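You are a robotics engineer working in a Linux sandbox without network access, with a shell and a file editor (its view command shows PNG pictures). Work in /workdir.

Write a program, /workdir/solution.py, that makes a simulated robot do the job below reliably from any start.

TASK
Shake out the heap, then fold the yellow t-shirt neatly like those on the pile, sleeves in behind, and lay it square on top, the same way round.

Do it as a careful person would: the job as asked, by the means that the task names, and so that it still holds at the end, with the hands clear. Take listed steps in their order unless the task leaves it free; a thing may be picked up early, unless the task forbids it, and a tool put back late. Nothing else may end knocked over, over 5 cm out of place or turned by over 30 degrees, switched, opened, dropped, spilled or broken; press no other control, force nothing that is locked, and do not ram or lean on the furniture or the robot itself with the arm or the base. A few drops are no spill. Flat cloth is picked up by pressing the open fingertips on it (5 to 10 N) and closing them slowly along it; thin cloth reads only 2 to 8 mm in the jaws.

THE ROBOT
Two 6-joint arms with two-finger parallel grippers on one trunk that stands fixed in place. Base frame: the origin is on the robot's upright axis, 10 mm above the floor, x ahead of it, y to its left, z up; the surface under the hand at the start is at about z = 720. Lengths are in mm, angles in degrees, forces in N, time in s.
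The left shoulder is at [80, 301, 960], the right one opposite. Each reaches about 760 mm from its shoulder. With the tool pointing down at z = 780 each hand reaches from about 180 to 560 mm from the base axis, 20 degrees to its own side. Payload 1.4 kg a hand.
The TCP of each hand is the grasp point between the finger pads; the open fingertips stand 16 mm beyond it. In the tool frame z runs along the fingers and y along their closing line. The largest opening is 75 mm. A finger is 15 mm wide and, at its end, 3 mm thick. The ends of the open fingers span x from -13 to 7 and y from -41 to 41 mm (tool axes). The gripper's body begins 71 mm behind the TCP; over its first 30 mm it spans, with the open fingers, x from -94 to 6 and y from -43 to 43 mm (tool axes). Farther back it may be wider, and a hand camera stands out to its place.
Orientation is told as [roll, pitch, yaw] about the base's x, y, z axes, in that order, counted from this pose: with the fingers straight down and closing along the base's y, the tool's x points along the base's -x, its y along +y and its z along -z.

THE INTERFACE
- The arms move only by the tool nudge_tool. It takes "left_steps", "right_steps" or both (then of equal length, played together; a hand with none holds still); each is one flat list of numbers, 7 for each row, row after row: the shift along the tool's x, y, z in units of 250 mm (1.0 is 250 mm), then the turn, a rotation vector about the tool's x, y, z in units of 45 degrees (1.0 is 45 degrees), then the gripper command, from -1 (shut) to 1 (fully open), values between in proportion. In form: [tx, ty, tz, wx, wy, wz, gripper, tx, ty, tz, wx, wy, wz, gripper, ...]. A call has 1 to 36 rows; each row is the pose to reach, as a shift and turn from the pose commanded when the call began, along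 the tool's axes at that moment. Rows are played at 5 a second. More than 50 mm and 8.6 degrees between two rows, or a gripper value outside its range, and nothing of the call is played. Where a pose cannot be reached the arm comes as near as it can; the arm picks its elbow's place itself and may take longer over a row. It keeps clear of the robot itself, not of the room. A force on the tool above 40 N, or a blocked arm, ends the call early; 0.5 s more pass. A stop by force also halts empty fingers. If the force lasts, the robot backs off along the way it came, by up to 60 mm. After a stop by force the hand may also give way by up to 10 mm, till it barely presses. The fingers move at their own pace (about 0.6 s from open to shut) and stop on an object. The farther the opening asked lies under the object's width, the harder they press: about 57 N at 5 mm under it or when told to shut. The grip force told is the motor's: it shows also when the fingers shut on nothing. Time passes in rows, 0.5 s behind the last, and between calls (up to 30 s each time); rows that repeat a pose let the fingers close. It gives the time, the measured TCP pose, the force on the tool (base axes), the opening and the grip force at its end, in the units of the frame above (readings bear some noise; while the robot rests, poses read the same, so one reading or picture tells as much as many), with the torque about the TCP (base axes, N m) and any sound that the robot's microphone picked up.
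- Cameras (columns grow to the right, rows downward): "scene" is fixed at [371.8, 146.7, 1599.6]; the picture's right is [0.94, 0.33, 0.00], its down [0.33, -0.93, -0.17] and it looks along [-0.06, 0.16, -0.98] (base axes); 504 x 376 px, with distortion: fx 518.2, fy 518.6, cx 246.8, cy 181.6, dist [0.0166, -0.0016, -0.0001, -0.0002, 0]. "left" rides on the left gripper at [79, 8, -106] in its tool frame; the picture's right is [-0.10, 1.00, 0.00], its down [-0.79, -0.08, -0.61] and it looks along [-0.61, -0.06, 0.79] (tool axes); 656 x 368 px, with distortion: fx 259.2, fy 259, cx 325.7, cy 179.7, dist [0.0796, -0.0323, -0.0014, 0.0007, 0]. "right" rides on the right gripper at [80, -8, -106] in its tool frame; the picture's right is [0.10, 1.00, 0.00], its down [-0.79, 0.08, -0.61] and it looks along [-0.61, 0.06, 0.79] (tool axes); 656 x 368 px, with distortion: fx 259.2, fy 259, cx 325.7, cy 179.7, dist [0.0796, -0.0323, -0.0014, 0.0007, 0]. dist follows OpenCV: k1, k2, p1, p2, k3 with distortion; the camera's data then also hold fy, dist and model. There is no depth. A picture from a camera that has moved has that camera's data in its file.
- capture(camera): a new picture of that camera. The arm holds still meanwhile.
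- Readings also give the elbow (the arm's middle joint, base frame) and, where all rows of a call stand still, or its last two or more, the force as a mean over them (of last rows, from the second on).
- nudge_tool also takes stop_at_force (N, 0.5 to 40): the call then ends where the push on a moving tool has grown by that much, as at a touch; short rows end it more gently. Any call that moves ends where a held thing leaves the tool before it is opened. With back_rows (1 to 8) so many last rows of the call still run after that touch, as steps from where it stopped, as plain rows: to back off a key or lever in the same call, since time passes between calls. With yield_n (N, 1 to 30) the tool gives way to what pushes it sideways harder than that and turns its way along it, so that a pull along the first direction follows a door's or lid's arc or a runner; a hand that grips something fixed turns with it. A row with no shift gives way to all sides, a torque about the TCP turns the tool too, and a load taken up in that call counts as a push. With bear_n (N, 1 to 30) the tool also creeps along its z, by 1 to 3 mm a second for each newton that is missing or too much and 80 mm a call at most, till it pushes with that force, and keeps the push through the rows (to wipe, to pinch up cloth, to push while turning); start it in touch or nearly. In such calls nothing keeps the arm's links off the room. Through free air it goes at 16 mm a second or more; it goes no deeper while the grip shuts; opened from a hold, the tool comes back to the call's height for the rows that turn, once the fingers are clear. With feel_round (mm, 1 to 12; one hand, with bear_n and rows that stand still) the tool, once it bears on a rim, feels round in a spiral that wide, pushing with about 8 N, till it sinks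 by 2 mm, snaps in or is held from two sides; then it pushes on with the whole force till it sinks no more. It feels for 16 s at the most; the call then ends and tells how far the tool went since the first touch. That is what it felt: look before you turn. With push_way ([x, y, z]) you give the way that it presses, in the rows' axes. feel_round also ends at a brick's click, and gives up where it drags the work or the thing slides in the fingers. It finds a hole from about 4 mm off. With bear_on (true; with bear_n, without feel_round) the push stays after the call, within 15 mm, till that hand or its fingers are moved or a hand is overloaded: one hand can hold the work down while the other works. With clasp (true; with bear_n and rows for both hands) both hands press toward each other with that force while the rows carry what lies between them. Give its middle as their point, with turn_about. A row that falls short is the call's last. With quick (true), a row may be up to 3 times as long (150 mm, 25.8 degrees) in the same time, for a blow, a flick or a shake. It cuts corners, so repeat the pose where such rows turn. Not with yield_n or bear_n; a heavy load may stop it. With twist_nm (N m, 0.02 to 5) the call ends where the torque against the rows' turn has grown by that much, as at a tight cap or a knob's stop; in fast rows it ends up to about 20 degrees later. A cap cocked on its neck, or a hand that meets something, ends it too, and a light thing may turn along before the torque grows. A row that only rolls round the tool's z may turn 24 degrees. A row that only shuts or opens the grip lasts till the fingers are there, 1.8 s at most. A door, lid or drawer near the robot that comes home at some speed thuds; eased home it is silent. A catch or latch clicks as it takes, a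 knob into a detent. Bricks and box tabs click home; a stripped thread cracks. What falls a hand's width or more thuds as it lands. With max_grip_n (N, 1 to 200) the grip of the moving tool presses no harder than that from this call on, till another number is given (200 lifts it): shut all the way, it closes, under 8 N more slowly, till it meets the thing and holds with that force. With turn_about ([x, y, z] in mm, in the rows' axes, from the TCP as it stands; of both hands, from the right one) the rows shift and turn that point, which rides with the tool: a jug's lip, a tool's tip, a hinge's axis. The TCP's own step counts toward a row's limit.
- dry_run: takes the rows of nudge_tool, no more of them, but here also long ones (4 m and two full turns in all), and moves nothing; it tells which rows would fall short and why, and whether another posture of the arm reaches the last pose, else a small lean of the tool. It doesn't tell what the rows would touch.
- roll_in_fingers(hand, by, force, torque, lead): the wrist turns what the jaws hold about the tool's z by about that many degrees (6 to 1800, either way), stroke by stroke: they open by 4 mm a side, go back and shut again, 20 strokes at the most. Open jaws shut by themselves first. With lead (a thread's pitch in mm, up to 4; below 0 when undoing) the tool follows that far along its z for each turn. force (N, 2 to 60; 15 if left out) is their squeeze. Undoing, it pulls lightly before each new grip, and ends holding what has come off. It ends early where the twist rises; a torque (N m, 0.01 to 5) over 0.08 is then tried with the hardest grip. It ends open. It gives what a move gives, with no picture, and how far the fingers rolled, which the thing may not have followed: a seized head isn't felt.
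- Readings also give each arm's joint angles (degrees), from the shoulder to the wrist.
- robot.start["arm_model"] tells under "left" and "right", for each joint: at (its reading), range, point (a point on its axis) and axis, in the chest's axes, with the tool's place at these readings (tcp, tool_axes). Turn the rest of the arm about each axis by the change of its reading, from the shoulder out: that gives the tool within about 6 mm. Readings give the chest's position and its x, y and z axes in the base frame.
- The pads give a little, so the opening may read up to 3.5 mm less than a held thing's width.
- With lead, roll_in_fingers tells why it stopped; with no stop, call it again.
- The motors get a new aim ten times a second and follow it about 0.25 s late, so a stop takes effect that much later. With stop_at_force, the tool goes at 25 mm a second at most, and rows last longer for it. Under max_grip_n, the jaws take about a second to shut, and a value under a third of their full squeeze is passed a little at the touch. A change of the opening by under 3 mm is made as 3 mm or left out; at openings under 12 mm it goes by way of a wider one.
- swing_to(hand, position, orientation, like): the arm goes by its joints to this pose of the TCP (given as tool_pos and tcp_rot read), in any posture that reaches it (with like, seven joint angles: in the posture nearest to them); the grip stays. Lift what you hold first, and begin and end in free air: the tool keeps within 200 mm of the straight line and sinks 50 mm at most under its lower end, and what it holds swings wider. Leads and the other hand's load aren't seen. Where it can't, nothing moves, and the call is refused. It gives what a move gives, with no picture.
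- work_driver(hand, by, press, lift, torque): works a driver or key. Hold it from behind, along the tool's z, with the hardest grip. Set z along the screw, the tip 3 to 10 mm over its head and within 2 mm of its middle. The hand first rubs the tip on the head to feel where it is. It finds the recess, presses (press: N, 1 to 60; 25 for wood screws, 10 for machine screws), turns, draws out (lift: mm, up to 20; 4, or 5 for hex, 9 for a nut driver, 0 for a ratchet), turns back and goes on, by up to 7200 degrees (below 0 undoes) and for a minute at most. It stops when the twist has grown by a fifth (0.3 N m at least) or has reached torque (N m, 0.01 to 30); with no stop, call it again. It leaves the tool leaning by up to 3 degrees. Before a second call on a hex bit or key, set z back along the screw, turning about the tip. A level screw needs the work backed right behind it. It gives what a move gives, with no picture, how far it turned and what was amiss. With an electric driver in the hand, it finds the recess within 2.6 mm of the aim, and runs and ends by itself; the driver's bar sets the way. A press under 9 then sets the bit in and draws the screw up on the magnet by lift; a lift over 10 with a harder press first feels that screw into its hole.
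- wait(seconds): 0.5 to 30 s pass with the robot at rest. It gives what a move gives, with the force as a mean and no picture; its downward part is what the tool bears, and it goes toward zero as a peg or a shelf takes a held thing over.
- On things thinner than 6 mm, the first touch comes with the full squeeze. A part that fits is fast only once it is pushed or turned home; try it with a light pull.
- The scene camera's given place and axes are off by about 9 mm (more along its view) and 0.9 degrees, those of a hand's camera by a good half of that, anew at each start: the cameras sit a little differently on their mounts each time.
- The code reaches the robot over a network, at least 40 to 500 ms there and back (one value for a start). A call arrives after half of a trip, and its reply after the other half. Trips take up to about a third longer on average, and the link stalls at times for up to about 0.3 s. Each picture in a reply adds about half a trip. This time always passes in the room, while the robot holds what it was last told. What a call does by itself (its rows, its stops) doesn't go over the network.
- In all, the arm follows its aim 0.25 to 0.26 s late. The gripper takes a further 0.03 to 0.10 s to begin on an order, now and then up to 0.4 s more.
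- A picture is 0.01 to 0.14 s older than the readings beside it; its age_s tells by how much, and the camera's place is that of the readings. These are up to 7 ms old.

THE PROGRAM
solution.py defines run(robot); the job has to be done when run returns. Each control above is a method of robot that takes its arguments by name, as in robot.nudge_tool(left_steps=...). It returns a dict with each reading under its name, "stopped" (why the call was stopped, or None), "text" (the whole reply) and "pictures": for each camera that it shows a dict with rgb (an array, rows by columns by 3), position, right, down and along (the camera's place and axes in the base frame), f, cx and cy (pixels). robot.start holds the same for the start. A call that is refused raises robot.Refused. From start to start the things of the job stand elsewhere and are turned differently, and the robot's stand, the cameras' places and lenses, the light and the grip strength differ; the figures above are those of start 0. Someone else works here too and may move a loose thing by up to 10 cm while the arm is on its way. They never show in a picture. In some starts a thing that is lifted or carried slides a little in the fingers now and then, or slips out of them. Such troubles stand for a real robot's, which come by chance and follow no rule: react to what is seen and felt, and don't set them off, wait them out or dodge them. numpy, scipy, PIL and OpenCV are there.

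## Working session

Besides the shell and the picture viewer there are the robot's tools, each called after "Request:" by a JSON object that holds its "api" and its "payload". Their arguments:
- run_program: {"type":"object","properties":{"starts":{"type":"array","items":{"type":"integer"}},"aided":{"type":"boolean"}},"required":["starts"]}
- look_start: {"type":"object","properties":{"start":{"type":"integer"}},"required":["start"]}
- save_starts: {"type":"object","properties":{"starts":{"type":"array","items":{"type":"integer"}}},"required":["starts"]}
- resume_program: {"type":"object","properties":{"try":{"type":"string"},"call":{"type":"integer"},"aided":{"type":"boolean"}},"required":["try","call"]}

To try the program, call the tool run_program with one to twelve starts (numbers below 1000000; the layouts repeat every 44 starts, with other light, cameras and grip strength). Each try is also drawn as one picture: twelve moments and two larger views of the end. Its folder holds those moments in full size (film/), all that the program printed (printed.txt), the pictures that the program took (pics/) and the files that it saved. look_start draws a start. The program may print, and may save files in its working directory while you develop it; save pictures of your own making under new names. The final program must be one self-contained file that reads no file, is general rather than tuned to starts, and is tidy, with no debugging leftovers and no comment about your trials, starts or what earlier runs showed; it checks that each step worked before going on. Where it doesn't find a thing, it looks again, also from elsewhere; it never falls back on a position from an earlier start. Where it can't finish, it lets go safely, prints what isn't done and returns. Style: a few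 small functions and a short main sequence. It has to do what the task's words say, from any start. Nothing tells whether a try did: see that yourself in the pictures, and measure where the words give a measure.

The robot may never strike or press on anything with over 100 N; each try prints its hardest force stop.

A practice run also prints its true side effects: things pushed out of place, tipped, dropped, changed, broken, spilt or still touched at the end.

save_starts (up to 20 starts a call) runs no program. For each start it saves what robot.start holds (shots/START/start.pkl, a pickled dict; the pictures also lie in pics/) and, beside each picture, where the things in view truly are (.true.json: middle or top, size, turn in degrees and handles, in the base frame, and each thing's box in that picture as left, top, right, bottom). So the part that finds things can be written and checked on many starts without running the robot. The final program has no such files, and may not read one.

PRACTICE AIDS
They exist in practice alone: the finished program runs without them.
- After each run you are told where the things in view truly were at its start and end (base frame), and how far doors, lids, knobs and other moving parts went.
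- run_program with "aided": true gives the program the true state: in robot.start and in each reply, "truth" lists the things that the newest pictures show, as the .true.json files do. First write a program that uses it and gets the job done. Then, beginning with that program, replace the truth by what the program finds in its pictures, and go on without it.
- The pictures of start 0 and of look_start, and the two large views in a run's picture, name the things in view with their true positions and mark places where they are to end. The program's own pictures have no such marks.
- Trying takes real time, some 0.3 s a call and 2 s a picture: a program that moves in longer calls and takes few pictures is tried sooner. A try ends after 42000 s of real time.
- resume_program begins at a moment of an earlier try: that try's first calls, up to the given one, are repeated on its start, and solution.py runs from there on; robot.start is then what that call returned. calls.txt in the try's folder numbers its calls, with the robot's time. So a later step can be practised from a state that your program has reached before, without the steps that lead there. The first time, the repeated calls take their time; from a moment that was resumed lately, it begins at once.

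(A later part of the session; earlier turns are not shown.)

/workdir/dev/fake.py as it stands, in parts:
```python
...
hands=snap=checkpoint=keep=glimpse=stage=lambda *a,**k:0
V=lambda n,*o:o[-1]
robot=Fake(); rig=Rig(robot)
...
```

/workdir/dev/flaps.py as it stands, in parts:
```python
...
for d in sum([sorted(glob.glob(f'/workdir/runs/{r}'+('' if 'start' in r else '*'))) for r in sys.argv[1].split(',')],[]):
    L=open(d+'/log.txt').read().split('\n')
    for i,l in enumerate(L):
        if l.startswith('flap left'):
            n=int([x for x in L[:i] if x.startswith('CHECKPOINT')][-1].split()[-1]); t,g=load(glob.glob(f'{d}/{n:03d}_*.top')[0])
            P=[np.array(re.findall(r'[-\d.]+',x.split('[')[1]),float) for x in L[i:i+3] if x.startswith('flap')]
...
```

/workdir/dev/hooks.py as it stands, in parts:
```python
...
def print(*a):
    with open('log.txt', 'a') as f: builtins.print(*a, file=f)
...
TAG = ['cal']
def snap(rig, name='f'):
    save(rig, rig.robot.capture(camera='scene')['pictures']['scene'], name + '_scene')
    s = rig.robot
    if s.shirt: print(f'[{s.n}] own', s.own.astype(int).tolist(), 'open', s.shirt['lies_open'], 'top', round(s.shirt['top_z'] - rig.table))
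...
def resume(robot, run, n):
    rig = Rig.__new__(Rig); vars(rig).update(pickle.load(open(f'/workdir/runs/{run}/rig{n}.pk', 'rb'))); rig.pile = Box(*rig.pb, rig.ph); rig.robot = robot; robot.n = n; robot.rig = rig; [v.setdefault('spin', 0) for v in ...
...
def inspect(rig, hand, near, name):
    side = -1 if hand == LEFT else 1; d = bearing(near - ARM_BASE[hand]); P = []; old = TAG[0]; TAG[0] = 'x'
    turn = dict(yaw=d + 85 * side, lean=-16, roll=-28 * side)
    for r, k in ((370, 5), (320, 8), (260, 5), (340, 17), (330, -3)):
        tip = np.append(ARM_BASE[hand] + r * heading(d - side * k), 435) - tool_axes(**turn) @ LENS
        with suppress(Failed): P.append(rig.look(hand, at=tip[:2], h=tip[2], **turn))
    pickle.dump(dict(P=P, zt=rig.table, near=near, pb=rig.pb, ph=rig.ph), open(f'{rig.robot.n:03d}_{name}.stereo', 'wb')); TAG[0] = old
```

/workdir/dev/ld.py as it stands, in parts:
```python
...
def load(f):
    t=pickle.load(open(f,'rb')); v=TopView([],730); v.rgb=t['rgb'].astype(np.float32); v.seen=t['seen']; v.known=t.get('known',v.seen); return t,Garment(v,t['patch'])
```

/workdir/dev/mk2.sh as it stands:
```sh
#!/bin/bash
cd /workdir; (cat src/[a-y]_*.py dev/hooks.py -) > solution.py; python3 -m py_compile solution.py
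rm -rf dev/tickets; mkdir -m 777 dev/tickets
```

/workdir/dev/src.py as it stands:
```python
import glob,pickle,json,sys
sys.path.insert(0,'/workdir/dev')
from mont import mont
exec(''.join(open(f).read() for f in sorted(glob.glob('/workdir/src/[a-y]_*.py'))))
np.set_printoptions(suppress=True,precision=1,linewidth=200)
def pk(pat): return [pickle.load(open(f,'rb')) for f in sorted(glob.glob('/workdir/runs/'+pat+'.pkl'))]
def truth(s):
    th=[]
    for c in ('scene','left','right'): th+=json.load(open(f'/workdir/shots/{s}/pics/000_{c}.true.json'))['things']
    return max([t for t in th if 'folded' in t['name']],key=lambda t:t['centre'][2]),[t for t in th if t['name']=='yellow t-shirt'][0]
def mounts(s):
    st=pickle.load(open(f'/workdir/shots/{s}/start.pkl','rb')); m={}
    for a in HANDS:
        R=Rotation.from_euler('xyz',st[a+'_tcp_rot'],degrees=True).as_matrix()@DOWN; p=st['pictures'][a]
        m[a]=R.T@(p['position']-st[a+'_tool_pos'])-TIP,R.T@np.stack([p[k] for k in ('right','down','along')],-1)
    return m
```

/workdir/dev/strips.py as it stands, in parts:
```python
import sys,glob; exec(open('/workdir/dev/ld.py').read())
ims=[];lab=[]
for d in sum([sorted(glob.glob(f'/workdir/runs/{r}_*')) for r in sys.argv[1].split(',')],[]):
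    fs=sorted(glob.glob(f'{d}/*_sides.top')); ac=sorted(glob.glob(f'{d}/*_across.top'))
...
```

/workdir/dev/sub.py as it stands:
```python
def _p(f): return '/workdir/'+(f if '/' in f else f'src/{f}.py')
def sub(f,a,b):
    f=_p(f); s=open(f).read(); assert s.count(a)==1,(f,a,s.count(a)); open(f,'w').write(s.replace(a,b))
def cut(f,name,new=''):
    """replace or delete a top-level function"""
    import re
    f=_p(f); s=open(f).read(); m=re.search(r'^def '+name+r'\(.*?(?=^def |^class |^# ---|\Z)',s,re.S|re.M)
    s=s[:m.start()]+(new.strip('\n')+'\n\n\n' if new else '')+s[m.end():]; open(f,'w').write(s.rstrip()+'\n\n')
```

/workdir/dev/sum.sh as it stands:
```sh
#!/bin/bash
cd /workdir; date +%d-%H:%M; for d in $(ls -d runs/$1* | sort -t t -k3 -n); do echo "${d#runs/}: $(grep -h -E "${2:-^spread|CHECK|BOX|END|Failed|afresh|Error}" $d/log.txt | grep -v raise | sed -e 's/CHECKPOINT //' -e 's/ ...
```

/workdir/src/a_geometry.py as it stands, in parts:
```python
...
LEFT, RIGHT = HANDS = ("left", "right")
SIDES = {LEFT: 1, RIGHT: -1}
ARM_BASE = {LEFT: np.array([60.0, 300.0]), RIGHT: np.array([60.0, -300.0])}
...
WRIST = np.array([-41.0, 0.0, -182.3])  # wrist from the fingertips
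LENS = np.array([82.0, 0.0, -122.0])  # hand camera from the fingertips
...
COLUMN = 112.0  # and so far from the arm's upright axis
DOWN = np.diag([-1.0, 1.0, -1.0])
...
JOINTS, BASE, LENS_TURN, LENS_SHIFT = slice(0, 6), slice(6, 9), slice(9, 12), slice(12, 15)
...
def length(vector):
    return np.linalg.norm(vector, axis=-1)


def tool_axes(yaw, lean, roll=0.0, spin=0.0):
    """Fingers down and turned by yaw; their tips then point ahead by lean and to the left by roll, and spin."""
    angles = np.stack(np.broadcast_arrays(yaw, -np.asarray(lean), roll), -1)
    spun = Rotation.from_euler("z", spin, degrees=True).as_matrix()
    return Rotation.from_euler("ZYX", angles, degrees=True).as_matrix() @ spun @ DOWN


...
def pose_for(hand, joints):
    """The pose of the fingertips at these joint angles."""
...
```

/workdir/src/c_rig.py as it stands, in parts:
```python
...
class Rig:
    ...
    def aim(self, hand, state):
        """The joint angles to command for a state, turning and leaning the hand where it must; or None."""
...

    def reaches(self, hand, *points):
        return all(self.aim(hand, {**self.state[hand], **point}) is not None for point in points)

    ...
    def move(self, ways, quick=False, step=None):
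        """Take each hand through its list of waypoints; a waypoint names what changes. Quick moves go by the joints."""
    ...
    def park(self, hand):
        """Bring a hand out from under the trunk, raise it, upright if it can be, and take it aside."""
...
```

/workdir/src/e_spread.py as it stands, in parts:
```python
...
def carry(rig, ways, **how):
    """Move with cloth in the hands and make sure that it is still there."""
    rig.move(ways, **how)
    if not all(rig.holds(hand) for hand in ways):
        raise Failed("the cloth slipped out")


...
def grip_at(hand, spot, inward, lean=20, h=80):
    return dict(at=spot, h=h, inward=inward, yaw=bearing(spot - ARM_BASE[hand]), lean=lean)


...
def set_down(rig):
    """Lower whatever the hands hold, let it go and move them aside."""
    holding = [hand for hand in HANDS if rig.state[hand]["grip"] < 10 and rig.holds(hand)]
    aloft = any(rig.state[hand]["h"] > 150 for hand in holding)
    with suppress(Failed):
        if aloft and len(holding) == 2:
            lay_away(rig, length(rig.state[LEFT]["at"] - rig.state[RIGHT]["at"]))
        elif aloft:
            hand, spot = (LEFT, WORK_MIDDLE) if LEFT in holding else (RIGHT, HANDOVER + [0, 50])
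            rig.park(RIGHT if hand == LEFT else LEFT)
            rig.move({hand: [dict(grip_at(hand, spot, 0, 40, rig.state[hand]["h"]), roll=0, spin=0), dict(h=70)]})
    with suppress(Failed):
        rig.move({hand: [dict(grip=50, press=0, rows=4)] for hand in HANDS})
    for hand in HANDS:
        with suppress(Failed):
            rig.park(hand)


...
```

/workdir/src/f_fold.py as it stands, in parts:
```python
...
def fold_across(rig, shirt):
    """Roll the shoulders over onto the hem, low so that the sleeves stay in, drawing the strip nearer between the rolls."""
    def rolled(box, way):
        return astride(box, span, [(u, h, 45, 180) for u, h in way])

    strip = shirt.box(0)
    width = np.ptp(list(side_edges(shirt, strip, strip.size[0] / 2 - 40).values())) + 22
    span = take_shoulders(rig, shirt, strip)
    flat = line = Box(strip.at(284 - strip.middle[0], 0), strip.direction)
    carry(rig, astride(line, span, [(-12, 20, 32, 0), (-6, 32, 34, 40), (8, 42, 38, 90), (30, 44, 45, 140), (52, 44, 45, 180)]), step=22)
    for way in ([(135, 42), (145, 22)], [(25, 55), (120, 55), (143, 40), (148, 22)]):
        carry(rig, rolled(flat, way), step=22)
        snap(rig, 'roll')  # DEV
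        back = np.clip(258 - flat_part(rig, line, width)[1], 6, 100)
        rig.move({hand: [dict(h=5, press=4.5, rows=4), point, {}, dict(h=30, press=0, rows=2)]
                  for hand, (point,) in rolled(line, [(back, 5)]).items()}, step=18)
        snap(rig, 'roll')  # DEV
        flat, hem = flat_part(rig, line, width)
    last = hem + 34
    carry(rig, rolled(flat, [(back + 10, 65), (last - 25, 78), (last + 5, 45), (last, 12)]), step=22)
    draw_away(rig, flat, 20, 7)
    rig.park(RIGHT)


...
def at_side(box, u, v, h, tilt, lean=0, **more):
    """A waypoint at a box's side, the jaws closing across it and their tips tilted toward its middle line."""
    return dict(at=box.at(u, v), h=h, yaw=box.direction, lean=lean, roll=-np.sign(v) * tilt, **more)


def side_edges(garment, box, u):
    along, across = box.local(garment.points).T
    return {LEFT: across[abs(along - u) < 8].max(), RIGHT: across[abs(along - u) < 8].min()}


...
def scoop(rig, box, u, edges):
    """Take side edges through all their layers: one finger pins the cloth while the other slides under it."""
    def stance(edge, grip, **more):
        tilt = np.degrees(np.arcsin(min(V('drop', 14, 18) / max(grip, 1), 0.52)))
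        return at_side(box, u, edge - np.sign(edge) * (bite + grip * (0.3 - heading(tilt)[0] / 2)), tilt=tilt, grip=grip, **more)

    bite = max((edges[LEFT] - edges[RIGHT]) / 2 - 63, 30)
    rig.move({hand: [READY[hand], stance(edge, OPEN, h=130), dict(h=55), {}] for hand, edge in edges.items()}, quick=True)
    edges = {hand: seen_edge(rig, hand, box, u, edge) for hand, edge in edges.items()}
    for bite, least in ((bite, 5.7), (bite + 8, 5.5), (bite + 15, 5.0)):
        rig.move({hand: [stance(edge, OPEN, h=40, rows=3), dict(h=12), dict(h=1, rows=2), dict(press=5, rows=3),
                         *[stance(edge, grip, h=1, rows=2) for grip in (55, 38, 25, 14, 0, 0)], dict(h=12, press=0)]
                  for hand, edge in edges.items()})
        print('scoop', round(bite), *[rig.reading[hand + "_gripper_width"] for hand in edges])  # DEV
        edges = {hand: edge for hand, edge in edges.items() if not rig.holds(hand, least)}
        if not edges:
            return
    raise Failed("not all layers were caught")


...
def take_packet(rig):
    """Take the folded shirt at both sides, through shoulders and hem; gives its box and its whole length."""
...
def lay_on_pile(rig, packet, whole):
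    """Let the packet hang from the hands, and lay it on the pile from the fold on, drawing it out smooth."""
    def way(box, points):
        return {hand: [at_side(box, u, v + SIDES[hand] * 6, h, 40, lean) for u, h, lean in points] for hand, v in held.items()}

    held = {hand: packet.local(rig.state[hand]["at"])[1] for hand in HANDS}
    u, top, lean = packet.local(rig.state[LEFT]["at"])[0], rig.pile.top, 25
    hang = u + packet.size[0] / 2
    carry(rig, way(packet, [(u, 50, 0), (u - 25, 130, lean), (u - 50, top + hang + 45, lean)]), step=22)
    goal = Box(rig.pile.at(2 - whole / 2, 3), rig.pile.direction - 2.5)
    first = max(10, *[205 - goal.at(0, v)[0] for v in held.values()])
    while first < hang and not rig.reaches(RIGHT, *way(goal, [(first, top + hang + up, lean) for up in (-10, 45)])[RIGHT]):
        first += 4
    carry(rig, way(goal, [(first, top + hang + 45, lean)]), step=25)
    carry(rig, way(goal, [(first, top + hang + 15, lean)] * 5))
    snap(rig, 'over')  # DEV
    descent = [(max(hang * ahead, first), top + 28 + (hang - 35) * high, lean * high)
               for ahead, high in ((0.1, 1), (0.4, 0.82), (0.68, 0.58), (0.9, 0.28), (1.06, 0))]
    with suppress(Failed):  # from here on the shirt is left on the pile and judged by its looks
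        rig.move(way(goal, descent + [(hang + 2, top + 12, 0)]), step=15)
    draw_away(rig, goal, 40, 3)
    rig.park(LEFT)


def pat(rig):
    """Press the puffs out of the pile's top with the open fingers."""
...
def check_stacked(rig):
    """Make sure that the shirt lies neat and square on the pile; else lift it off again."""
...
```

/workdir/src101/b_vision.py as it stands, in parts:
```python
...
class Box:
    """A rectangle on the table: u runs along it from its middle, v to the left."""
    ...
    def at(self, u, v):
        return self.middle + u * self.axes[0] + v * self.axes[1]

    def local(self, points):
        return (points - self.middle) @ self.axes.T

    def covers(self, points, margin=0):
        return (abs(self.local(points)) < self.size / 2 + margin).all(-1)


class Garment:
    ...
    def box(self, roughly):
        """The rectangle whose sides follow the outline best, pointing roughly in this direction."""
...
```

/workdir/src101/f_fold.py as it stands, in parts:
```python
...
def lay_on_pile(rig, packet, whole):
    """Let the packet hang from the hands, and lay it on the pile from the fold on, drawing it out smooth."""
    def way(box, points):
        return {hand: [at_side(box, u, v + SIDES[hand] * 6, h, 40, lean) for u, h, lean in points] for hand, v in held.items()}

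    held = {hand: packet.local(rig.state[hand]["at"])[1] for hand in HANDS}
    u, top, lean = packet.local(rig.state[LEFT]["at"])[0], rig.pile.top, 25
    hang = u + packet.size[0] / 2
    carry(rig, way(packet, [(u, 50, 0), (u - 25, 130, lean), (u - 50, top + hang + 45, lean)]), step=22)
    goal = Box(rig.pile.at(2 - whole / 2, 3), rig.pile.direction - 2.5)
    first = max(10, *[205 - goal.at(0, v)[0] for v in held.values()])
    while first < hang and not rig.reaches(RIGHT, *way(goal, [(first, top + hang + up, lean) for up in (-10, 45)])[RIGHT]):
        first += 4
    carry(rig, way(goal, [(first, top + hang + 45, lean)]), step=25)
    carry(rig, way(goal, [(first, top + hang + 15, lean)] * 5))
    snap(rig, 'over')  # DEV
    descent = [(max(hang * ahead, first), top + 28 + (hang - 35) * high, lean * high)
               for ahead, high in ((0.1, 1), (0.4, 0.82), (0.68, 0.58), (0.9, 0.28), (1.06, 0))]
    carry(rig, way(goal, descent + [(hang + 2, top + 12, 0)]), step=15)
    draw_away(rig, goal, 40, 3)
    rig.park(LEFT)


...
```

View /workdir/view/a.png

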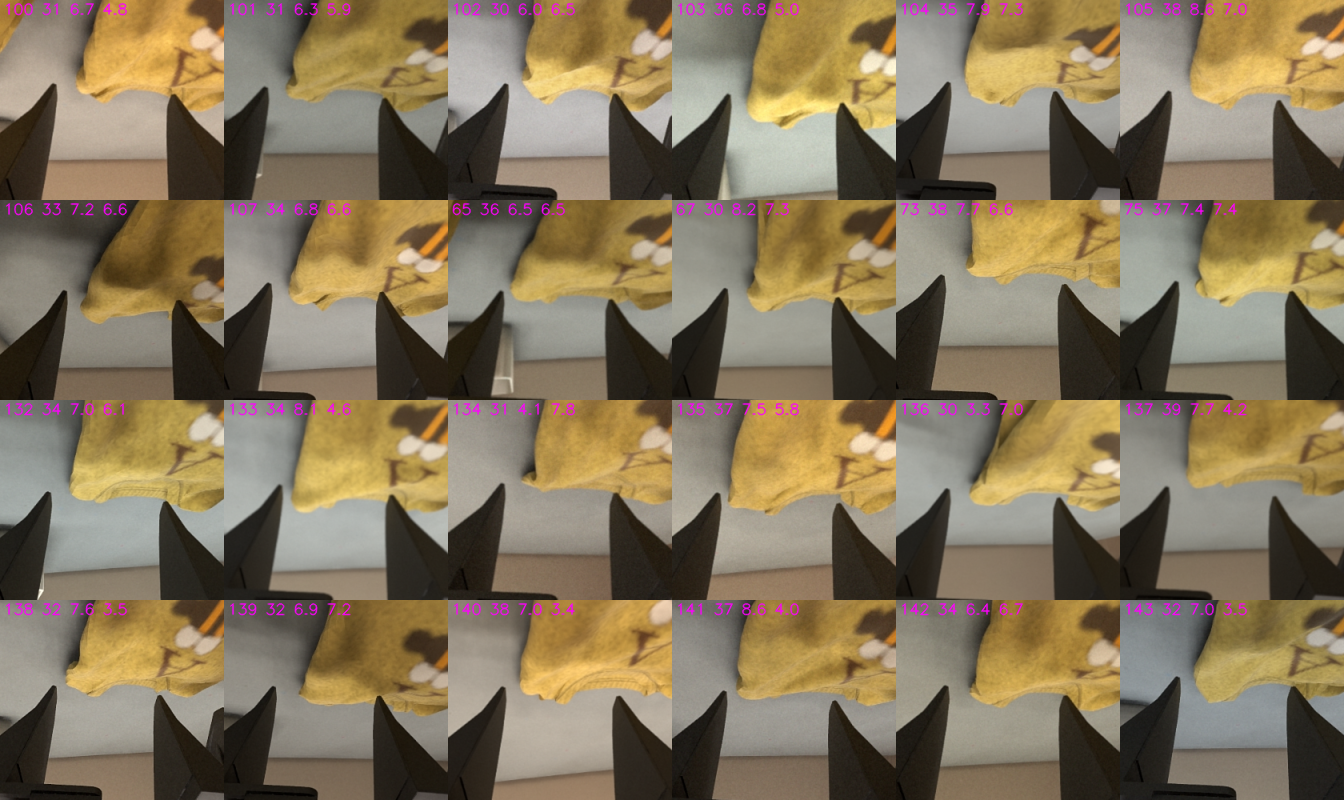

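```bash
cd /workdir
grep -n 'width = \|bite = ' src097/f_fold.py; cat dev/ld.py | head -20; cat > dev/scoops.py <<'E'
exec(open('/workdir/dev/ld.py').read())
import re
for d in sorted(sum([glob.glob(f'/workdir/runs/{r}_*') for r in sys.argv[1].split(',')],[])):
    L=open(d+'/log.txt').read().split('\n'); out=[]
    for i,l in enumerate(L):
        if l.startswith('BOX'):
            n=int(L[i-1].split()[-1]); g=load(glob.glob(f'{d}/{n:03d}_*.top')[0]); strip=g.box(0)
            w=np.ptp(list(side_edges(g,strip,strip.size[0]/2-40).values())); line=Box(strip.at(284-strip.middle[0],0),strip.direction); bias=22 if d.split('/')[-1]>'100' else int(sys.argv[2]); out.append(f'| w{w:.0f}')
        if l.startswith('flat'):
            end,off,ang=map(float,l.split()[1:4]); hem=Box(line.at(end,off+bias/2),line.direction+ang)
        if l.startswith('scoop'):
            for h,p,gw in re.findall(r'([LR]) \[([^\]]*)\] l\S+ e\[[^\]]*\] g([\d.]+)',L[i-1]):
                u,v=hem.local(np.array(p.split(),float)[:2]); out.append(f"{h} b{l.split()[1]} u{u:.0f} in{w/2-(v if h=='L' else -v):.0f} g{gw};")
    if out: print(d.split('/')[-1].replace('_start','/'),*out)
E
python3 dev/scoops.py 097,098,101,102 10 | head -50
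```

```text
76:    grips, bite = {}, 26
106:    width = np.ptp(list(side_edges(shirt, strip, strip.size[0] / 2 - 40).values())) + 14
157:    bite = max((edges[LEFT] - edges[RIGHT]) / 2 - V('span', 60, 66), 30)
import sys; sys.path.insert(0,'/workdir/dev')
exec(open('/workdir/dev/src.py').read())
from show import draw; from mont import mont
def load(f):
    t=pickle.load(open(f,'rb')); v=TopView([],730); v.rgb=t['rgb'].astype(np.float32); v.seen=t['seen']; v.known=t.get('known',v.seen); return t,Garment(v,t['patch'])Traceback (most recent call last):
  File "/workdir/dev/scoops.py", line 7, in <module>
    n=int(L[i-1].split()[-1]); g=load(glob.glob(f'{d}/{n:03d}_*.top')[0]); strip=g.box(0)
                                                                                 ^^^^^
AttributeError: 'tuple' object has no attribute 'box'
```

```bash
cd /workdir && sed -i "s/_\*.top')\[0\]); strip/_*.top')[0])[1]; strip/" dev/scoops.py && python3 dev/scoops.py 097,098,101,102 14 | head -50
```

```text
097/103 | w174 L b38 u-22 in38 g7.2; R b38 u-26 in24 g6.8;
097/104 | w159 L b32 u-23 in17 g5.0; R b32 u-23 in16 g4.6; L b40 u-24 in24 g7.0; R b40 u-24 in21 g6.8;
097/105 | w176 L b32 u-31 in29 g7.0; R b32 u-32 in20 g7.0;
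097/46 | w169 L b34 u-23 in29 g7.1; R b34 u-22 in26 g6.9;
097/52 | w178 L b34 u-20 in40 g9.6; R b34 u-3 in36 g7.6;
097/53 | w166 L b39 u-21 in19 g6.0; R b39 u-10 in22 g8.4; L b47 u-22 in29 g6.8;
097/57 | w173 L b36 u-28 in30 g7.5; R b36 u-31 in20 g6.6;
097/58 | w164 L b30 u-31 in26 g6.9; R b30 u-25 in11 g7.1;
097/91 | w170 L b31 u-25 in23 g6.8; R b31 u-25 in21 g6.5;
097/93 | w170 L b40 u-20 in31 g7.9; R b40 u-7 in30 g6.9;
098/20 | w163 L b33 u-33 in25 g6.5; R b33 u-20 in19 g6.8;
098/22 | w161 L b30 u-23 in20 g4.6; R b30 u-24 in17 g6.9; L b38 u-24 in26 g7.8;
098/24 | w175 L b31 u-14 in41 g7.6; R b31 u-30 in12 g6.8;
098/26 | w160 L b36 u-23 in29 g8.4; R b36 u-16 in19 g7.6;
098/27 | w164 L b31 u-23 in23 g6.2; R b31 u-30 in14 g6.2;
098/28 | w164 L b33 u-25 in21 g4.6; R b33 u-19 in21 g7.0; L b41 u-25 in31 g6.5;
098/29 | w171 L b40 u-17 in21 g4.2; R b40 u-14 in24 g8.4; L b48 u-18 in28 g5.7; L b30 u-20 in32 g4.2; R b30 u-8 in21 g8.0; L b38 u-20 in40 g4.6;
098/30 | w165 L b35 u-28 in27 g7.3; R b35 u-22 in18 g5.3; R b43 u-21 in27 g6.3;
098/31 | w173 L b40 u-21 in41 g7.4; R b40 u-30 in13 g8.6;
101/100 | w158 L b31 u-25 in30 g6.7; R b31 u-23 in11 g4.8; R b39 u-25 in19 g6.7;
101/101 | w174 L b31 u-22 in32 g6.3; R b31 u-30 in23 g5.9;
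101/102 | w156 L b30 u-25 in27 g6.0; R b30 u-21 in5 g6.5;
101/103 | w167 L b36 u-30 in38 g6.8; R b36 u-28 in7 g5.0; R b44 u-27 in15 g5.8; | w173 L b36 u-32 in35 g6.5; R b36 u-21 in17 g6.1;
101/104 | w163 L b35 u-20 in27 g7.9; R b35 u-21 in13 g7.3;
101/105 | w175 L b38 u-25 in38 g8.6; R b38 u-27 in14 g7.0;
101/106 | w164 L b33 u-19 in35 g7.2; R b33 u-26 in12 g6.6;
101/107 | w161 L b34 u-26 in22 g6.8; R b34 u-31 in17 g6.6;
101/65 | w170 L b36 u-15 in34 g6.5; R b36 u-23 in12 g6.5;
101/67 | w176 L b30 u-29 in39 g8.2; R b30 u-33 in19 g7.3;
101/73 | w156 L b38 u-28 in22 g7.7; R b38 u-26 in14 g6.6;
101/75 | w172 L b37 u-38 in39 g7.4; R b37 u-44 in20 g7.4;
102/132 | w176 | w177 L b34 u-25 in36 g7.0; R b34 u-9 in22 g6.1;
102/133 | w170 L b34 u-33 in32 g8.1; R b34 u-42 in10 g4.6; R b42 u-42 in17 g6.0;
102/134 | w161 L b31 u-32 in25 g4.1; R b31 u-25 in20 g7.8; L b39 u-33 in35 g8.4;
102/135 | w166 L b37 u-22 in29 g7.5; R b37 u-24 in13 g5.8;
102/136 | w162 L b30 u-25 in18 g3.3; R b30 u-16 in35 g7.0; L b38 u-25 in28 g4.1; L b45 u-25 in34 g6.7;
102/137 | w164 L b39 u-16 in36 g7.7; R b39 u-14 in10 g4.2; R b47 u-13 in18 g6.6;
102/138 | w160 L b32 u-16 in19 g7.6; R b32 u-16 in16 g3.5; R b40 u-13 in26 g3.5; R b47 u-14 in32 g3.5; L b30 u-18 in13 g5.7; R b30 u-10 in38 g3.5; L b38 u-17 in22 g8.1; R b38 u-10 in46 g6.2;
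102/139 | w162 L b32 u-28 in25 g6.9; R b32 u-26 in16 g7.2;
102/140 | w169 L b38 u-26 in31 g7.0; R b38 u-14 in19 g3.4; L b35 u-28 in25 g8.5; R b35 u-13 in28 g4.7; R b43 u-14 in37 g4.3; R b50 u-15 in44 g6.7;
102/141 | w162 L b37 u-30 in33 g8.6; R b37 u-28 in8 g4.0; R b45 u-28 in15 g6.8;
102/142 | w172 L b34 u-27 in32 g6.4; R b34 u-26 in23 g6.7;
102/143 | w162 L b32 u-25 in26 g7.0; R b32 u-24 in11 g3.5; R b40 u-19 in20 g6.1; | w134 L b30 u-25 in19 g8.0; R b30 u-16 in-4 g3.5; R b38 u-16 in2 g3.5; R b45 u-16 in8 g6.4;
```

```bash
cd /workdir && grep '^\[245 ' runs/102_start136/log.txt | cut -c100-900; grep -E '^ *24[5-8]' runs/102_start136/calls.txt | cut -c1-300; ls runs/102_start136/rig2*; cat > dev/descent.py <<'E'
def show(d,n,at,hang=None):
    t=pickle.load(open(f'/workdir/runs/{d}/rig{n}.pk','rb')); rig.error=t['error']; rig.table=t['table']; rig.pile=Box(*t['pb'],t['ph'])
    for x,h,lean in at:
        st=dict(at=np.array(x,float),h=h,yaw=rig.pile.direction-2.5,lean=lean,roll=40,spin=0,grip=0,press=0); j=rig.aim(RIGHT,st)
        if j is None: print(x,h,None); continue
        tip,ax=pose_for(RIGHT,j); e=Rotation.from_matrix(ax@DOWN).as_euler('ZYX',degrees=True); c=tip+ax@LENS; w=tip+ax@WRIST
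        print(x,h,'ypr',e.round(),'cam',c.round(),round(length(c[:2]-ARM_BASE[RIGHT])),'wrist',w.round(),round(length(w[:2]-ARM_BASE[RIGHT])),'j',j.round())
E
python3 dev/fake.py <<'E' | head -30
exec(open('/workdir/dev/descent.py').read()); np.set_printoptions(suppress=True)
show('102_start136',249,[((214,-185),h,25) for h in (230,200,190,180,172)]+[((222,-185),168,24),((232,-185),163,23),((250,-185),153,20)])
E
grep -h -A4 '^scoop' runs/10[12]_*/log.txt | grep -E 'R \[ *[0-9]+ +-?[0-9]+ +(19|20|21)[0-9]\]' | grep -o 'R \[.*' | cut -c1-45 | sort -k4 -n | head -30
```

```text
28] g6.7  right hand out of reach, approached as far as the arm can: row 7 (row 7: the arm would meet the robot's body; short by 2.0 mm and 6.0 degrees)
245 396.9 s nudge_tool
246 397.8 s swing_to
247 398.7 s swing_to
248 401.9 s nudge_tool
runs/102_start136/rig205.pk
runs/102_start136/rig224.pk
runs/102_start136/rig249.pk
runs/102_start136/rig282.pk
runs/102_start136/rig296.pk
(214, -185) 230 ypr [-33. -30.  44.] cam [  89. -184. 1024.] 120 wrist [ 137. -264. 1124.] 85 j [ 25. -61. 132.  58.   3. -47.]
(214, -185) 200 ypr [-33. -30.  44.] cam [  89. -183.  994.] 120 wrist [ 137. -264. 1094.] 85 j [ 25. -64. 139.  53.   3. -47.]
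(214, -185) 190 ypr [-33. -30.  44.] cam [  89. -183.  984.] 120 wrist [ 137. -264. 1085.] 85 j [ 25. -64. 141.  52.   3. -47.]
(214, -185) 180 ypr [-33. -30.  44.] cam [  89. -183.  974.] 120 wrist [ 137. -264. 1075.] 85 j [ 25. -65. 144.  50.   3. -47.]
(214, -185) 172 ypr [-33. -30.  44.] cam [  89. -183.  966.] 120 wrist [ 137. -264. 1067.] 85 j [ 25. -66. 146.  49.   3. -47.]
(222, -185) 168 ypr [ 25. -11.  37.] cam [ 183. -287.  985.] 124 wrist [ 300. -274. 1055.] 241 j [  6.  -2. 114.  72.  39.  24.]
(232, -185) 163 ypr [ 19. -10.  38.] cam [ 183. -281.  981.] 125 wrist [ 302. -280. 1049.] 243 j [  5.  -2. 115.  67.  39.  18.]
(250, -185) 153 ypr [  9. -14.  38.] cam [ 181. -271.  966.] 124 wrist [ 293. -290. 1042.] 233 j [  2.  -6. 121.  56.  40.   9.]
R [ 261 -291  203] l31 e[-1  4  3] g6.8 
R [ 297 -284  198] l31 e[-2  1  1] g5.8 
R [ 212 -240  203] l24 e[0 5 3] g7.2 
R [ 249 -192  198] l30 e[-1 -1  0] g4.5 
R [ 330 -191  216] l30 e[-5  3 -1] g5.0 
R [ 308 -188  198] l31 e[-1  1  1] g6.5 
R [ 214 -185  200] l34 e[-1  0  0] g6.7 
R [ 250 -167  194] l17 e[1 4 5] g6.5 
R [ 241 -155  204] l31 e[0 3 2] g6.6 
R [ 217 -148  206] l33 e[3 6 8] g7.5 
R [ 206 -139  193] l32 e[1 1 3] g4.2 
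R [ 252 -136  190] l32 e[-1  2  3] g5.2 
R [ 254 -136  219] l32 e[1 3 2] g5.2 
R [ 204 -130  204] l32 e[0 3 5] g6.4 
R [ 228 -115  202] l33 e[4 5 7] g6.6 
R [ 273 -113  190] l32 e[3 3 4] g6.8 
R [ 273 -111  219] l32 e[3 5 2] g6.8 
R [ 201 -106  197] l32 e[1 1 1] g5.8 
R [ 203 -105  202] l32 e[1 3 5] g7.2 
R [ 238 -105  206] l32 e[2 3 2] g6.1 
R [ 280 -101  199] l31 e[0 1 1] g6.2 
R [285 -97 191] l32 e[-2  3  2] g6.2 
R [202 -97 192] l32 e[1 3 3] g4.0 
R [212   8 196] l31 e[-1  4  3] g6.2 
R [260   2 198] l32 e[-1  0  2] g5.9 
R [233  55 199] l32 e[1 5 5] g6.7 
R [201  46 204] l31 e[0 2 2] g6.1 
R [322 233 212] l31 e[-2  4 -4] g7.1 
R [327 231 212] l31 e[-1  3 -4] g6.8 
R [336 225 212] l30 e[ 0 -1 -7] g4.2 
```

```bash
cd /workdir
python3 - <<'E'
exec(open('dev/sub.py').read())
sub('f_fold','''    with suppress(Failed):  # from here on the shirt is left on the pile and judged by its looks
        rig.move(way(goal, descent + [(hang + 2, top + 12, 0)]), step=15)
''','''    carry(rig, way(goal, descent + [(hang + 2, top + 12, 0)]), step=15)
''')
sub('e_spread','''aloft = any(rig.state[hand]["h"] > 150 for hand in holding)''','''aloft = any(rig.state[hand]["h"] > 150 or rig.pile.covers(rig.state[hand]["at"], 10) for hand in holding)''')
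sub('e_spread','''grip_at(hand, spot, 0, 40, rig.state[hand]["h"])''','''grip_at(hand, spot, 0, 40, 430)''')
sub('f_fold','''        return {hand: [at_side(box, u, v + SIDES[hand] * 6, h, 40, lean) for u, h, lean in points] for hand, v in held.items()}
''','''        return {hand: [rig.lean_clear(hand, at_side(box, u, v + SIDES[hand] * 6, h, 40, lean)) for u, h, lean in points]
                for hand, v in held.items()}
''')
sub('f_fold','''    while first < hang and not rig.reaches(RIGHT, *way(goal, [(first, top + hang + up, lean) for up in (-10, 45)])[RIGHT]):
        first += 4
''','')
sub('c_rig','''    def reaches(self''','''    def lean_clear(self, hand, point):
        """A waypoint leaned back just so far that the hand's camera stays off its arm's upright axis."""
        leans = point["lean"] - np.arange(70)
        lens = point["at"] + (tool_axes(point["yaw"], leans, point["roll"]) @ LENS - self.error[hand][BASE])[:, :2]
        return dict(point, lean=leans[np.argmax(np.minimum(length(lens - ARM_BASE[hand]), COLUMN + 2))])

    def reaches(self''')
E
cat > dev/laygrid.py <<'E'
robot.verbose=0; LOG=[]
_play=rig.play
def play(rows,quick):
    for (tl,al,_),(tip,ax,_) in zip(rows.get(LEFT,rows.get(RIGHT)),rows.get(RIGHT,[])):
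        c=tip+ax@LENS; e=Rotation.from_matrix(ax@DOWN).as_euler('ZYX',degrees=True); LOG.append((length(c[:2]-ARM_BASE[RIGHT]),e[0],-e[1],tip[1]))
    for h,p in rows.items(): rig.command[h]=p[-1][:2]
rig.play=play; rig.holds=lambda *a:True; rig.take_bearings=lambda *a:0; draw_away=lambda *a:0; rig.park=lambda *a:0
HS=HS if 'HS' in dir() else 52
for d in (-28,0,30):
  for x in (300,330,370):
    o=[]
    for y in (-220,-170,-130,-90,-50):
        rig.pile=Box((x,y),d,(222,186),42); packet=Box((350,285),0,(225,190))
        for h,s in SIDES.items():
            rig.state[h]=dict(at_side(packet,30,s*HS,12,31),spin=0,grip=0,press=0); rig.command[h]=pose_for(h,rig.aim(h,rig.state[h]))
        LOG.clear()
        try: lay_on_pile(rig,packet,236); L=np.array(LOG); k=L[:,3]<y+30; o.append(f'c{L[:,0].min():4.0f} yaw{(L[k,1]-d).min():4.0f}..{(L[k,1]-d).max():3.0f} l{L[:,2].min():4.0f} n{len(L)}')
        except Failed as f: o.append(str(f)[:29])
    print(d,x,' | '.join(o))
E
python3 dev/fake.py < dev/laygrid.py | head -20
```

```text
-28 300 [ 197. -229.] is out of the r | c 114 yaw  -3..  0 l -44 n65 | c 130 yaw  -3..  1 l  -8 n55 | c 164 yaw  -3..  1 l  -8 n52 | c 199 yaw  -3..  2 l  -8 n50
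-28 330 c 112 yaw  -6.. -1 l -45 n71 | c 112 yaw  -6.. -1 l  -2 n60 | c 145 yaw  -3.. -1 l  -0 n57 | c 180 yaw  -3.. -1 l  -0 n53 | c 214 yaw  -3.. -0 l  -0 n50
-28 370 c 114 yaw  -3.. -1 l -19 n66 | c 131 yaw  -3.. -1 l  -0 n59 | c 165 yaw  -3.. -1 l  -0 n56 | c 200 yaw  -3.. -1 l  -0 n53 | c 234 yaw  -3.. -0 l  -0 n51
0 300 [ 205. -276.] is out of the r | [ 205. -226.] is out of the r | c 115 yaw  -3.. -2 l -26 n62 | c 114 yaw  -3.. -2 l -14 n57 | c 124 yaw  -3.. -2 l  -0 n53
0 330 [ 221. -275.] is out of the r | c 113 yaw -12.. -2 l -26 n70 | c 112 yaw  -3.. -2 l -18 n62 | c 114 yaw  -3.. -2 l  -4 n57 | c 129 yaw  -3.. -2 l  -0 n54
0 370 c 112 yaw  -3.. -2 l  -0 n69 | c 114 yaw  -3.. -2 l  -0 n64 | c 114 yaw  -3.. -2 l  -0 n60 | c 117 yaw  -3.. -2 l  -0 n57 | c 148 yaw  -3.. -2 l  -0 n53
30 300 c 133 yaw -20.. -2 l  -0 n75 | c 131 yaw  -9.. -2 l  -0 n68 | c 129 yaw  -9.. -2 l  -0 n64 | c 128 yaw -10.. -2 l  -0 n60 | c 132 yaw -10.. -2 l  -0 n58
30 330 c 141 yaw -21.. -2 l  -0 n75 | c 141 yaw  -9.. -2 l  -0 n69 | c 140 yaw -10.. -2 l  -0 n65 | c 139 yaw -11.. -2 l  -0 n62 | c 141 yaw -11.. -2 l  -0 n58
30 370 c 171 yaw -15.. -2 l  -0 n74 | c 173 yaw  -9.. -2 l  -0 n68 | c 175 yaw -10.. -2 l  -0 n65 | c 178 yaw -11.. -2 l  -0 n62 | c 181 yaw -11.. -2 l  -0 n58
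```

```bash
cd /workdir && python3 - <<'E'
exec(open('dev/sub.py').read())
sub('f_fold','''    carry(rig, way(goal, [(first, top + hang + 45, lean)]), step=25)
''','''    while first < hang and not rig.reaches(RIGHT, *way(goal, [(first, top + hang + up, lean) for up in (-10, 45)])[RIGHT]):
        first += 4
    carry(rig, way(goal, [(first, top + hang + 45, lean)]), step=25)
''')
E
sed -i 's/for d in (-28,0,30)/for d in (-28,-12,3,15)/; s/for x in (300,330,370)/for x in (300,316,340)/' dev/laygrid.py; python3 dev/fake.py < dev/laygrid.py | head -20
```

```text
-28 300 c  87 yaw -33..  0 l -74 n106 | c 114 yaw  -3..  0 l -44 n65 | c 130 yaw  -3..  1 l  -8 n55 | c 164 yaw  -3..  1 l  -8 n52 | c 199 yaw  -3..  2 l  -8 n50
-28 316 c  90 yaw -32..  1 l -67 n95 | c 110 yaw  -8.. -1 l -19 n64 | c 138 yaw  -3.. -1 l  -0 n56 | c 172 yaw  -3.. -1 l  -0 n53 | c 207 yaw  -3.. -0 l  -0 n50
-28 340 c 113 yaw  -3.. -1 l -39 n69 | c 116 yaw  -3.. -1 l  -0 n59 | c 150 yaw  -3.. -1 l  -0 n56 | c 185 yaw  -3.. -1 l  -0 n53 | c 219 yaw  -3.. -0 l  -0 n50
-12 300 c  94 yaw -24.. 27 l -36 n89 | c 113 yaw -15.. -0 l -43 n71 | c 113 yaw  -3.. -0 l -28 n60 | c 125 yaw  -3.. -0 l  -0 n55 | c 164 yaw  -3..  0 l  -0 n51
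-12 316 c 111 yaw -32.. -1 l -42 n85 | c 113 yaw  -6.. -1 l -37 n67 | c 114 yaw  -3.. -0 l -26 n61 | c 129 yaw  -3.. -0 l  -0 n55 | c 168 yaw  -3..  0 l  -0 n52
-12 340 c 111 yaw -33.. -1 l -44 n86 | c 114 yaw  -3.. -0 l -26 n65 | c 113 yaw  -3.. -1 l -12 n59 | c 135 yaw  -3.. -0 l  -0 n55 | c 174 yaw  -3.. -1 l  -0 n51
3 300 c 112 yaw  -3..  9 l  -8 n77 | c 104 yaw -14.. 24 l -29 n80 | c 115 yaw  -3.. -2 l -25 n62 | c 114 yaw  -3.. -2 l -15 n57 | c 115 yaw  -3.. -2 l  -0 n53
3 316 c 111 yaw  -3..  9 l  -7 n78 | c  92 yaw -15.. 27 l -28 n84 | c 113 yaw  -3.. -2 l -22 n63 | c 113 yaw  -3.. -2 l -12 n58 | c 116 yaw  -3.. -2 l  -0 n54
3 340 c 112 yaw  -3..  0 l  -4 n71 | c 112 yaw  -3.. -2 l -12 n67 | c 113 yaw  -3.. -2 l -10 n62 | c 115 yaw  -3.. -2 l  -0 n57 | c 126 yaw  -3.. -2 l  -0 n54
15 300 c 112 yaw  -6..  5 l  -0 n74 | c 112 yaw  -5.. -2 l  -1 n66 | c 114 yaw  -5.. -2 l  -6 n62 | c 113 yaw  -6.. -2 l  -2 n58 | c 115 yaw  -6.. -2 l  -0 n55
15 316 c 112 yaw  -9..  5 l  -0 n75 | c 112 yaw  -5.. -2 l  -0 n67 | c 115 yaw  -5.. -2 l  -6 n63 | c 114 yaw  -6.. -2 l  -2 n59 | c 114 yaw  -6.. -2 l  -0 n55
15 340 c 112 yaw  -4.. -1 l  -0 n74 | c 112 yaw  -5.. -0 l  -0 n68 | c 115 yaw  -5.. -2 l  -0 n63 | c 115 yaw  -6.. -2 l  -0 n59 | c 117 yaw  -6.. -2 l  -0 n55
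```

```bash
cd /workdir && python3 - <<'E'
exec(open('dev/sub.py').read())
sub('f_fold','''np.arcsin(min(V('drop', 14, 18) / max(grip, 1), 0.52))''','''np.arcsin(12 / max(grip, 23))''')
sub('f_fold','''(bite + grip * (0.3 - heading''','''(bite + grip * (0.15 - heading''')
sub('f_fold','''/ 2 - 63, 30)''','''/ 2 - 52, 38)''')
sub('f_fold','''.values())) + 22''','''.values())) + 17''')
sub('f_fold','''first = max(10, *[205 - goal.at(0, v)[0] for v in held.values()])''','''first = max(10, *[235 - goal.at(0, v)[0] for v in held.values()])''')
sub('f_fold','''    snap(rig, 'over')  # DEV
''','''    snap(rig, 'over'); print('first', round(first), round(hang)); rig.robot.shirt and (hands(rig), print('HANG', goal.local(np.array(rig.robot.shirt['corners'])[:, :2]).round().tolist(), np.array(rig.robot.shirt['foot_top_z']) - rig.table if 'foot_top_z' in rig.robot.shirt else rig.robot.shirt, np.c_[goal.local(rig.robot.own[:, :2]), rig.robot.own[:, 2] - rig.table].astype(int).tolist()))  # DEV
''')
E
cat > dev/main_lay.py <<'E'
def main(robot):
    CASES = [('102_start138', 224), ('102_start143', 227), ('102_start136', 224), ('102_start135', 231), ('101_start65', 271), ('102_start141', 254)]
    def off(c):
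        r = pickle.load(open(f'/workdir/runs/{c[0]}/rig{c[1]}.pk', 'rb'))['reading']
        return length(np.array(r['right_joint angles']) - robot.start['right_joint angles'])
    case = min(CASES, key=off); print('CASE', case, off(case)); rig = resume(robot, *case); TAG[0] = 'across'
    rig.has_time = lambda: False
    lay_on_pile(rig, *take_packet(rig)); TAG[0] = 'end'; pat(rig)
    try: check_stacked(rig)
    except Failed as f: print('again:', f)
    inspect(rig, RIGHT, rig.pile.middle, 'end'); rig.park(RIGHT)
E
python3 dev/fake.py < dev/laygrid.py | head -20; dev/mk2.sh < dev/main_lay.py
```

```text
first 62 142
Traceback (most recent call last):
  File "/workdir/dev/fake.py", line 35, in <module>
    if __name__=='__main__': exec(sys.stdin.read())
                             ~~~~^^^^^^^^^^^^^^^^^^
  File "<string>", line 17, in <module>
  File "<string>", line 1109, in lay_on_pile
AttributeError: 'Fake' object has no attribute 'shirt'. Did you mean: 'start'?
```

```bash
cd /workdir && sed -i '1s/^/robot.shirt=None; /' dev/laygrid.py; python3 dev/fake.py < dev/laygrid.py | grep -v '^first' | head -20; python3 dev/fake.py <<'E' | grep rows | head
rig.pile=Box((350,-50),0,(222,186),42); rig.holds=lambda *a:True; seen_edge=lambda r,h,b,u,e:e
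for y in (270,300,315): scoop(rig,Box((350,y),0,(225,190)),30,{LEFT:95,RIGHT:-95})
E
```

```text
-28 300 c 112 yaw  -6..  1 l -37 n70 | c 114 yaw  -3..  1 l -31 n62 | c 130 yaw  -3..  2 l  -8 n56 | c 164 yaw  -3..  2 l  -8 n53 | c 199 yaw  -3..  1 l  -8 n50
-28 316 c 114 yaw  -3..  0 l -35 n68 | c 114 yaw  -3..  1 l -24 n62 | c 138 yaw  -3..  0 l  -0 n55 | c 172 yaw  -3..  1 l  -0 n52 | c 207 yaw  -3..  2 l  -0 n49
-28 340 c 113 yaw  -3.. -1 l -33 n68 | c 116 yaw  -3..  0 l  -0 n59 | c 150 yaw  -3.. -1 l  -0 n55 | c 185 yaw  -3.. -1 l  -0 n52 | c 219 yaw  -3.. -0 l  -0 n49
-12 300 c 111 yaw -20.. -1 l -31 n77 | c 114 yaw  -3.. -0 l -23 n64 | c 114 yaw  -3.. -0 l -13 n59 | c 125 yaw  -3..  0 l  -0 n54 | c 164 yaw  -3..  0 l  -0 n50
-12 316 c 113 yaw -14.. -0 l -28 n73 | c 113 yaw  -3.. -0 l -22 n63 | c 114 yaw  -3.. -0 l -11 n58 | c 129 yaw  -3.. -0 l  -0 n54 | c 168 yaw  -3..  0 l  -0 n50
-12 340 c 113 yaw  -5.. -1 l -23 n69 | c 115 yaw  -3.. -0 l -21 n63 | c 113 yaw  -3.. -1 l  -6 n59 | c 135 yaw  -3.. -0 l  -0 n54 | c 174 yaw  -3..  0 l  -0 n51
3 300 c 112 yaw  -3..  0 l  -3 n69 | c 114 yaw  -3.. -2 l -11 n64 | c 114 yaw  -3.. -2 l  -9 n60 | c 114 yaw  -3.. -2 l  -0 n55 | c 127 yaw  -3.. -2 l  -0 n52
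3 316 c 112 yaw  -3..  0 l  -3 n69 | c 114 yaw  -3.. -2 l -11 n64 | c 114 yaw  -3.. -2 l  -9 n60 | c 114 yaw  -3.. -2 l  -0 n56 | c 127 yaw  -3.. -2 l  -0 n53
3 340 c 112 yaw  -3..  0 l  -3 n71 | c 112 yaw  -3.. -2 l -11 n67 | c 113 yaw  -3.. -2 l  -9 n62 | c 115 yaw  -3.. -2 l  -0 n57 | c 126 yaw  -3.. -2 l  -0 n54
15 300 c 113 yaw  -5.. -2 l  -0 n70 | c 112 yaw  -5.. -2 l  -0 n64 | c 114 yaw  -5.. -2 l  -0 n60 | c 114 yaw  -5.. -2 l  -0 n56 | c 129 yaw  -6.. -2 l  -0 n52
15 316 c 112 yaw  -5.. -2 l  -0 n70 | c 112 yaw  -5.. -2 l  -0 n65 | c 115 yaw  -5.. -2 l  -0 n60 | c 115 yaw  -5.. -2 l  -0 n56 | c 128 yaw  -6.. -2 l  -0 n53
15 340 c 113 yaw  -5.. -2 l  -0 n73 | c 112 yaw  -5.. -0 l  -0 n68 | c 115 yaw  -5.. -2 l  -0 n62 | c 114 yaw  -6.. -2 l  -0 n58 | c 125 yaw  -6.. -2 l  -0 n55
rows 8 gap 88@6 camh 145 camx 257 l [377. 350. 807.] lean -0..10 r [371. 190. 808.] lean 4..27
rows 23 gap 86@3 camh 76 camx 259 l [377. 330. 756.] lean -1..0 r [377. 210. 756.] lean -3..21
rows 8 gap 100@6 camh 128 camx 216 l [377. 380. 807.] lean -0..10 r [370. 218. 807.] lean 10..35
rows 24 gap 96@23 camh 56 camx 250 l [377. 360. 756.] lean -1..-0 r [375. 240. 756.] lean 3..30
rows 9 gap 104@6 camh 120 camx 229 l [377. 395. 807.] lean -0..10 r [369. 232. 807.] lean 13..39
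rows 25 gap 96@24 camh 45 camx 246 l [377. 375. 756.] lean -1..-0 r [374. 255. 757.] lean 7..34
```

Request:
{"api": "resume_program", "payload": {"try": "102_start138", "call": 224, "aided": true}}

```text
start 138: the program ran to its end; ended at 415 s after 59 calls; force stops 0; side effects: none; picture: runs/103_start138/film.png
truly, at the start (base frame, mm): yellow t-shirt middle [460.0, 333.0, 761.0], its own corners (two of the hem, then the upper outer ends) [[453.0, 412.0, 730.0], [464.0, 340.0, 730.0], [363.0, 282.0, 730.0], [535.0, 390.0, 730.0]], the middle of its top edge [439.0, 249.0, 734.0], 20% lying open; folded yellow t-shirt middle [385.0, -64.0, 760.0], turned -95.0 degrees; folded yellow t-shirt middle [395.0, -67.0, 739.0], turned -97.0 degrees
truly, at the end (base frame, mm): yellow t-shirt middle [373.0, -66.0, 784.0], its own corners (two of the hem, then the upper outer ends) [[432.0, -62.0, 780.0], [422.0, -70.0, 782.0], [401.0, -25.0, 793.0], [367.0, -52.0, 785.0]], the middle of its top edge [485.0, -77.0, 772.0], 27% lying open
```

Request:
{"api": "resume_program", "payload": {"try": "102_start143", "call": 227, "aided": true}}

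```text
start 143: the program ran to its end; ended at 430 s after 56 calls; force stops 0; side effects: none; picture: runs/104_start143/film.png
truly, at the start (base frame, mm): yellow t-shirt middle [403.0, 302.0, 765.0], its own corners (two of the hem, then the upper outer ends) [[399.0, 381.0, 735.0], [408.0, 309.0, 735.0], [305.0, 252.0, 735.0], [480.0, 357.0, 735.0]], the middle of its top edge [381.0, 218.0, 739.0], 20% lying open; folded yellow t-shirt middle [312.0, -91.0, 765.0], turned -94.0 degrees; folded yellow t-shirt middle [322.0, -92.0, 744.0], turned -97.0 degrees; laundry basket middle [651.0, 4.0, 776.0], turned -94.0 degrees
truly, at the end (base frame, mm): yellow t-shirt middle [299.0, -92.0, 788.0], its own corners (two of the hem, then the upper outer ends) [[366.0, -70.0, 785.0], [346.0, -92.0, 784.0], [353.0, -55.0, 796.0], [285.0, -75.0, 783.0]], the middle of its top edge [408.0, -110.0, 777.0], 27% lying open
```

```bash
cd /workdir; for r in 103 104; do W=250 dev/sum.sh $r 'CASE|^neat|^END|again:|Error|^scoop|^first|HANG|TRUE|reach' | head; done
```

```text
05-09:51
103_start138: CASE ('102_start138', 224) 0.1414213562373065;neat [4. 6.] [-14. 0.] [13. 6.] 121 0.06;scoop 43 8.4 4.3;scoop 51 7.8;first 10 138;HANG [[-97.0, 60.0], [-45.0, -105.0], [89.0, -43.0], [54.0, 95.0]] {'name': 'yellow t-shirt', 'centre': [259.0, -48.0, 901.0], 'corners': [[189.0, 19.0, 839.0], [215.0, -152.0, 870.0], [357.0, -111.0, 913.0], [344.0, 30.0, 957.0]], 'top_z': 966.0, 'o;END [-1.9 -4.1] 6;TRUE corners [[-116, 63], [-88, -109], [108, -80], [94, 85]] own [[46, 6, 10], [37, -2, 12], [12, 40, 23], [-18, 10, 15], [100, -4, 2]] top 35.0 0.27;neat [1. 7.] [-7. -5.] [9. 9.] 110 0.06;
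05-09:51
104_start143: CASE ('102_start143', 227) 0.26457513110645947;neat [-3. 5.] [-12. -6.] [15. 6.] 116 0.06;scoop 43 7.4 7.4;first 45 134;HANG [[-46.0, 79.0], [-19.0, -100.0], [121.0, -78.0], [102.0, 80.0]] {'name': 'yellow t-shirt', 'centre': [225.0, -82.0, 898.0], 'corners': [[161.0, 6.0, 844.0], [166.0, -175.0, 855.0], [307.0, -170.0, 930.0], [308.0, -11.0, 951.0]], 'top_z': 966.0, ;END [-3. -3.6] 1;TRUE corners [[-106, -96], [96, -93], [93, 74], [-108, 82]] own [[52, 23, 10], [34, 0, 9], [38, 37, 21], [-27, 13, 8], [97, -13, 2]] top 35.0 0.27;neat [4. 6.] [-13. -12.] [7. 3.] 119 0.06;
```

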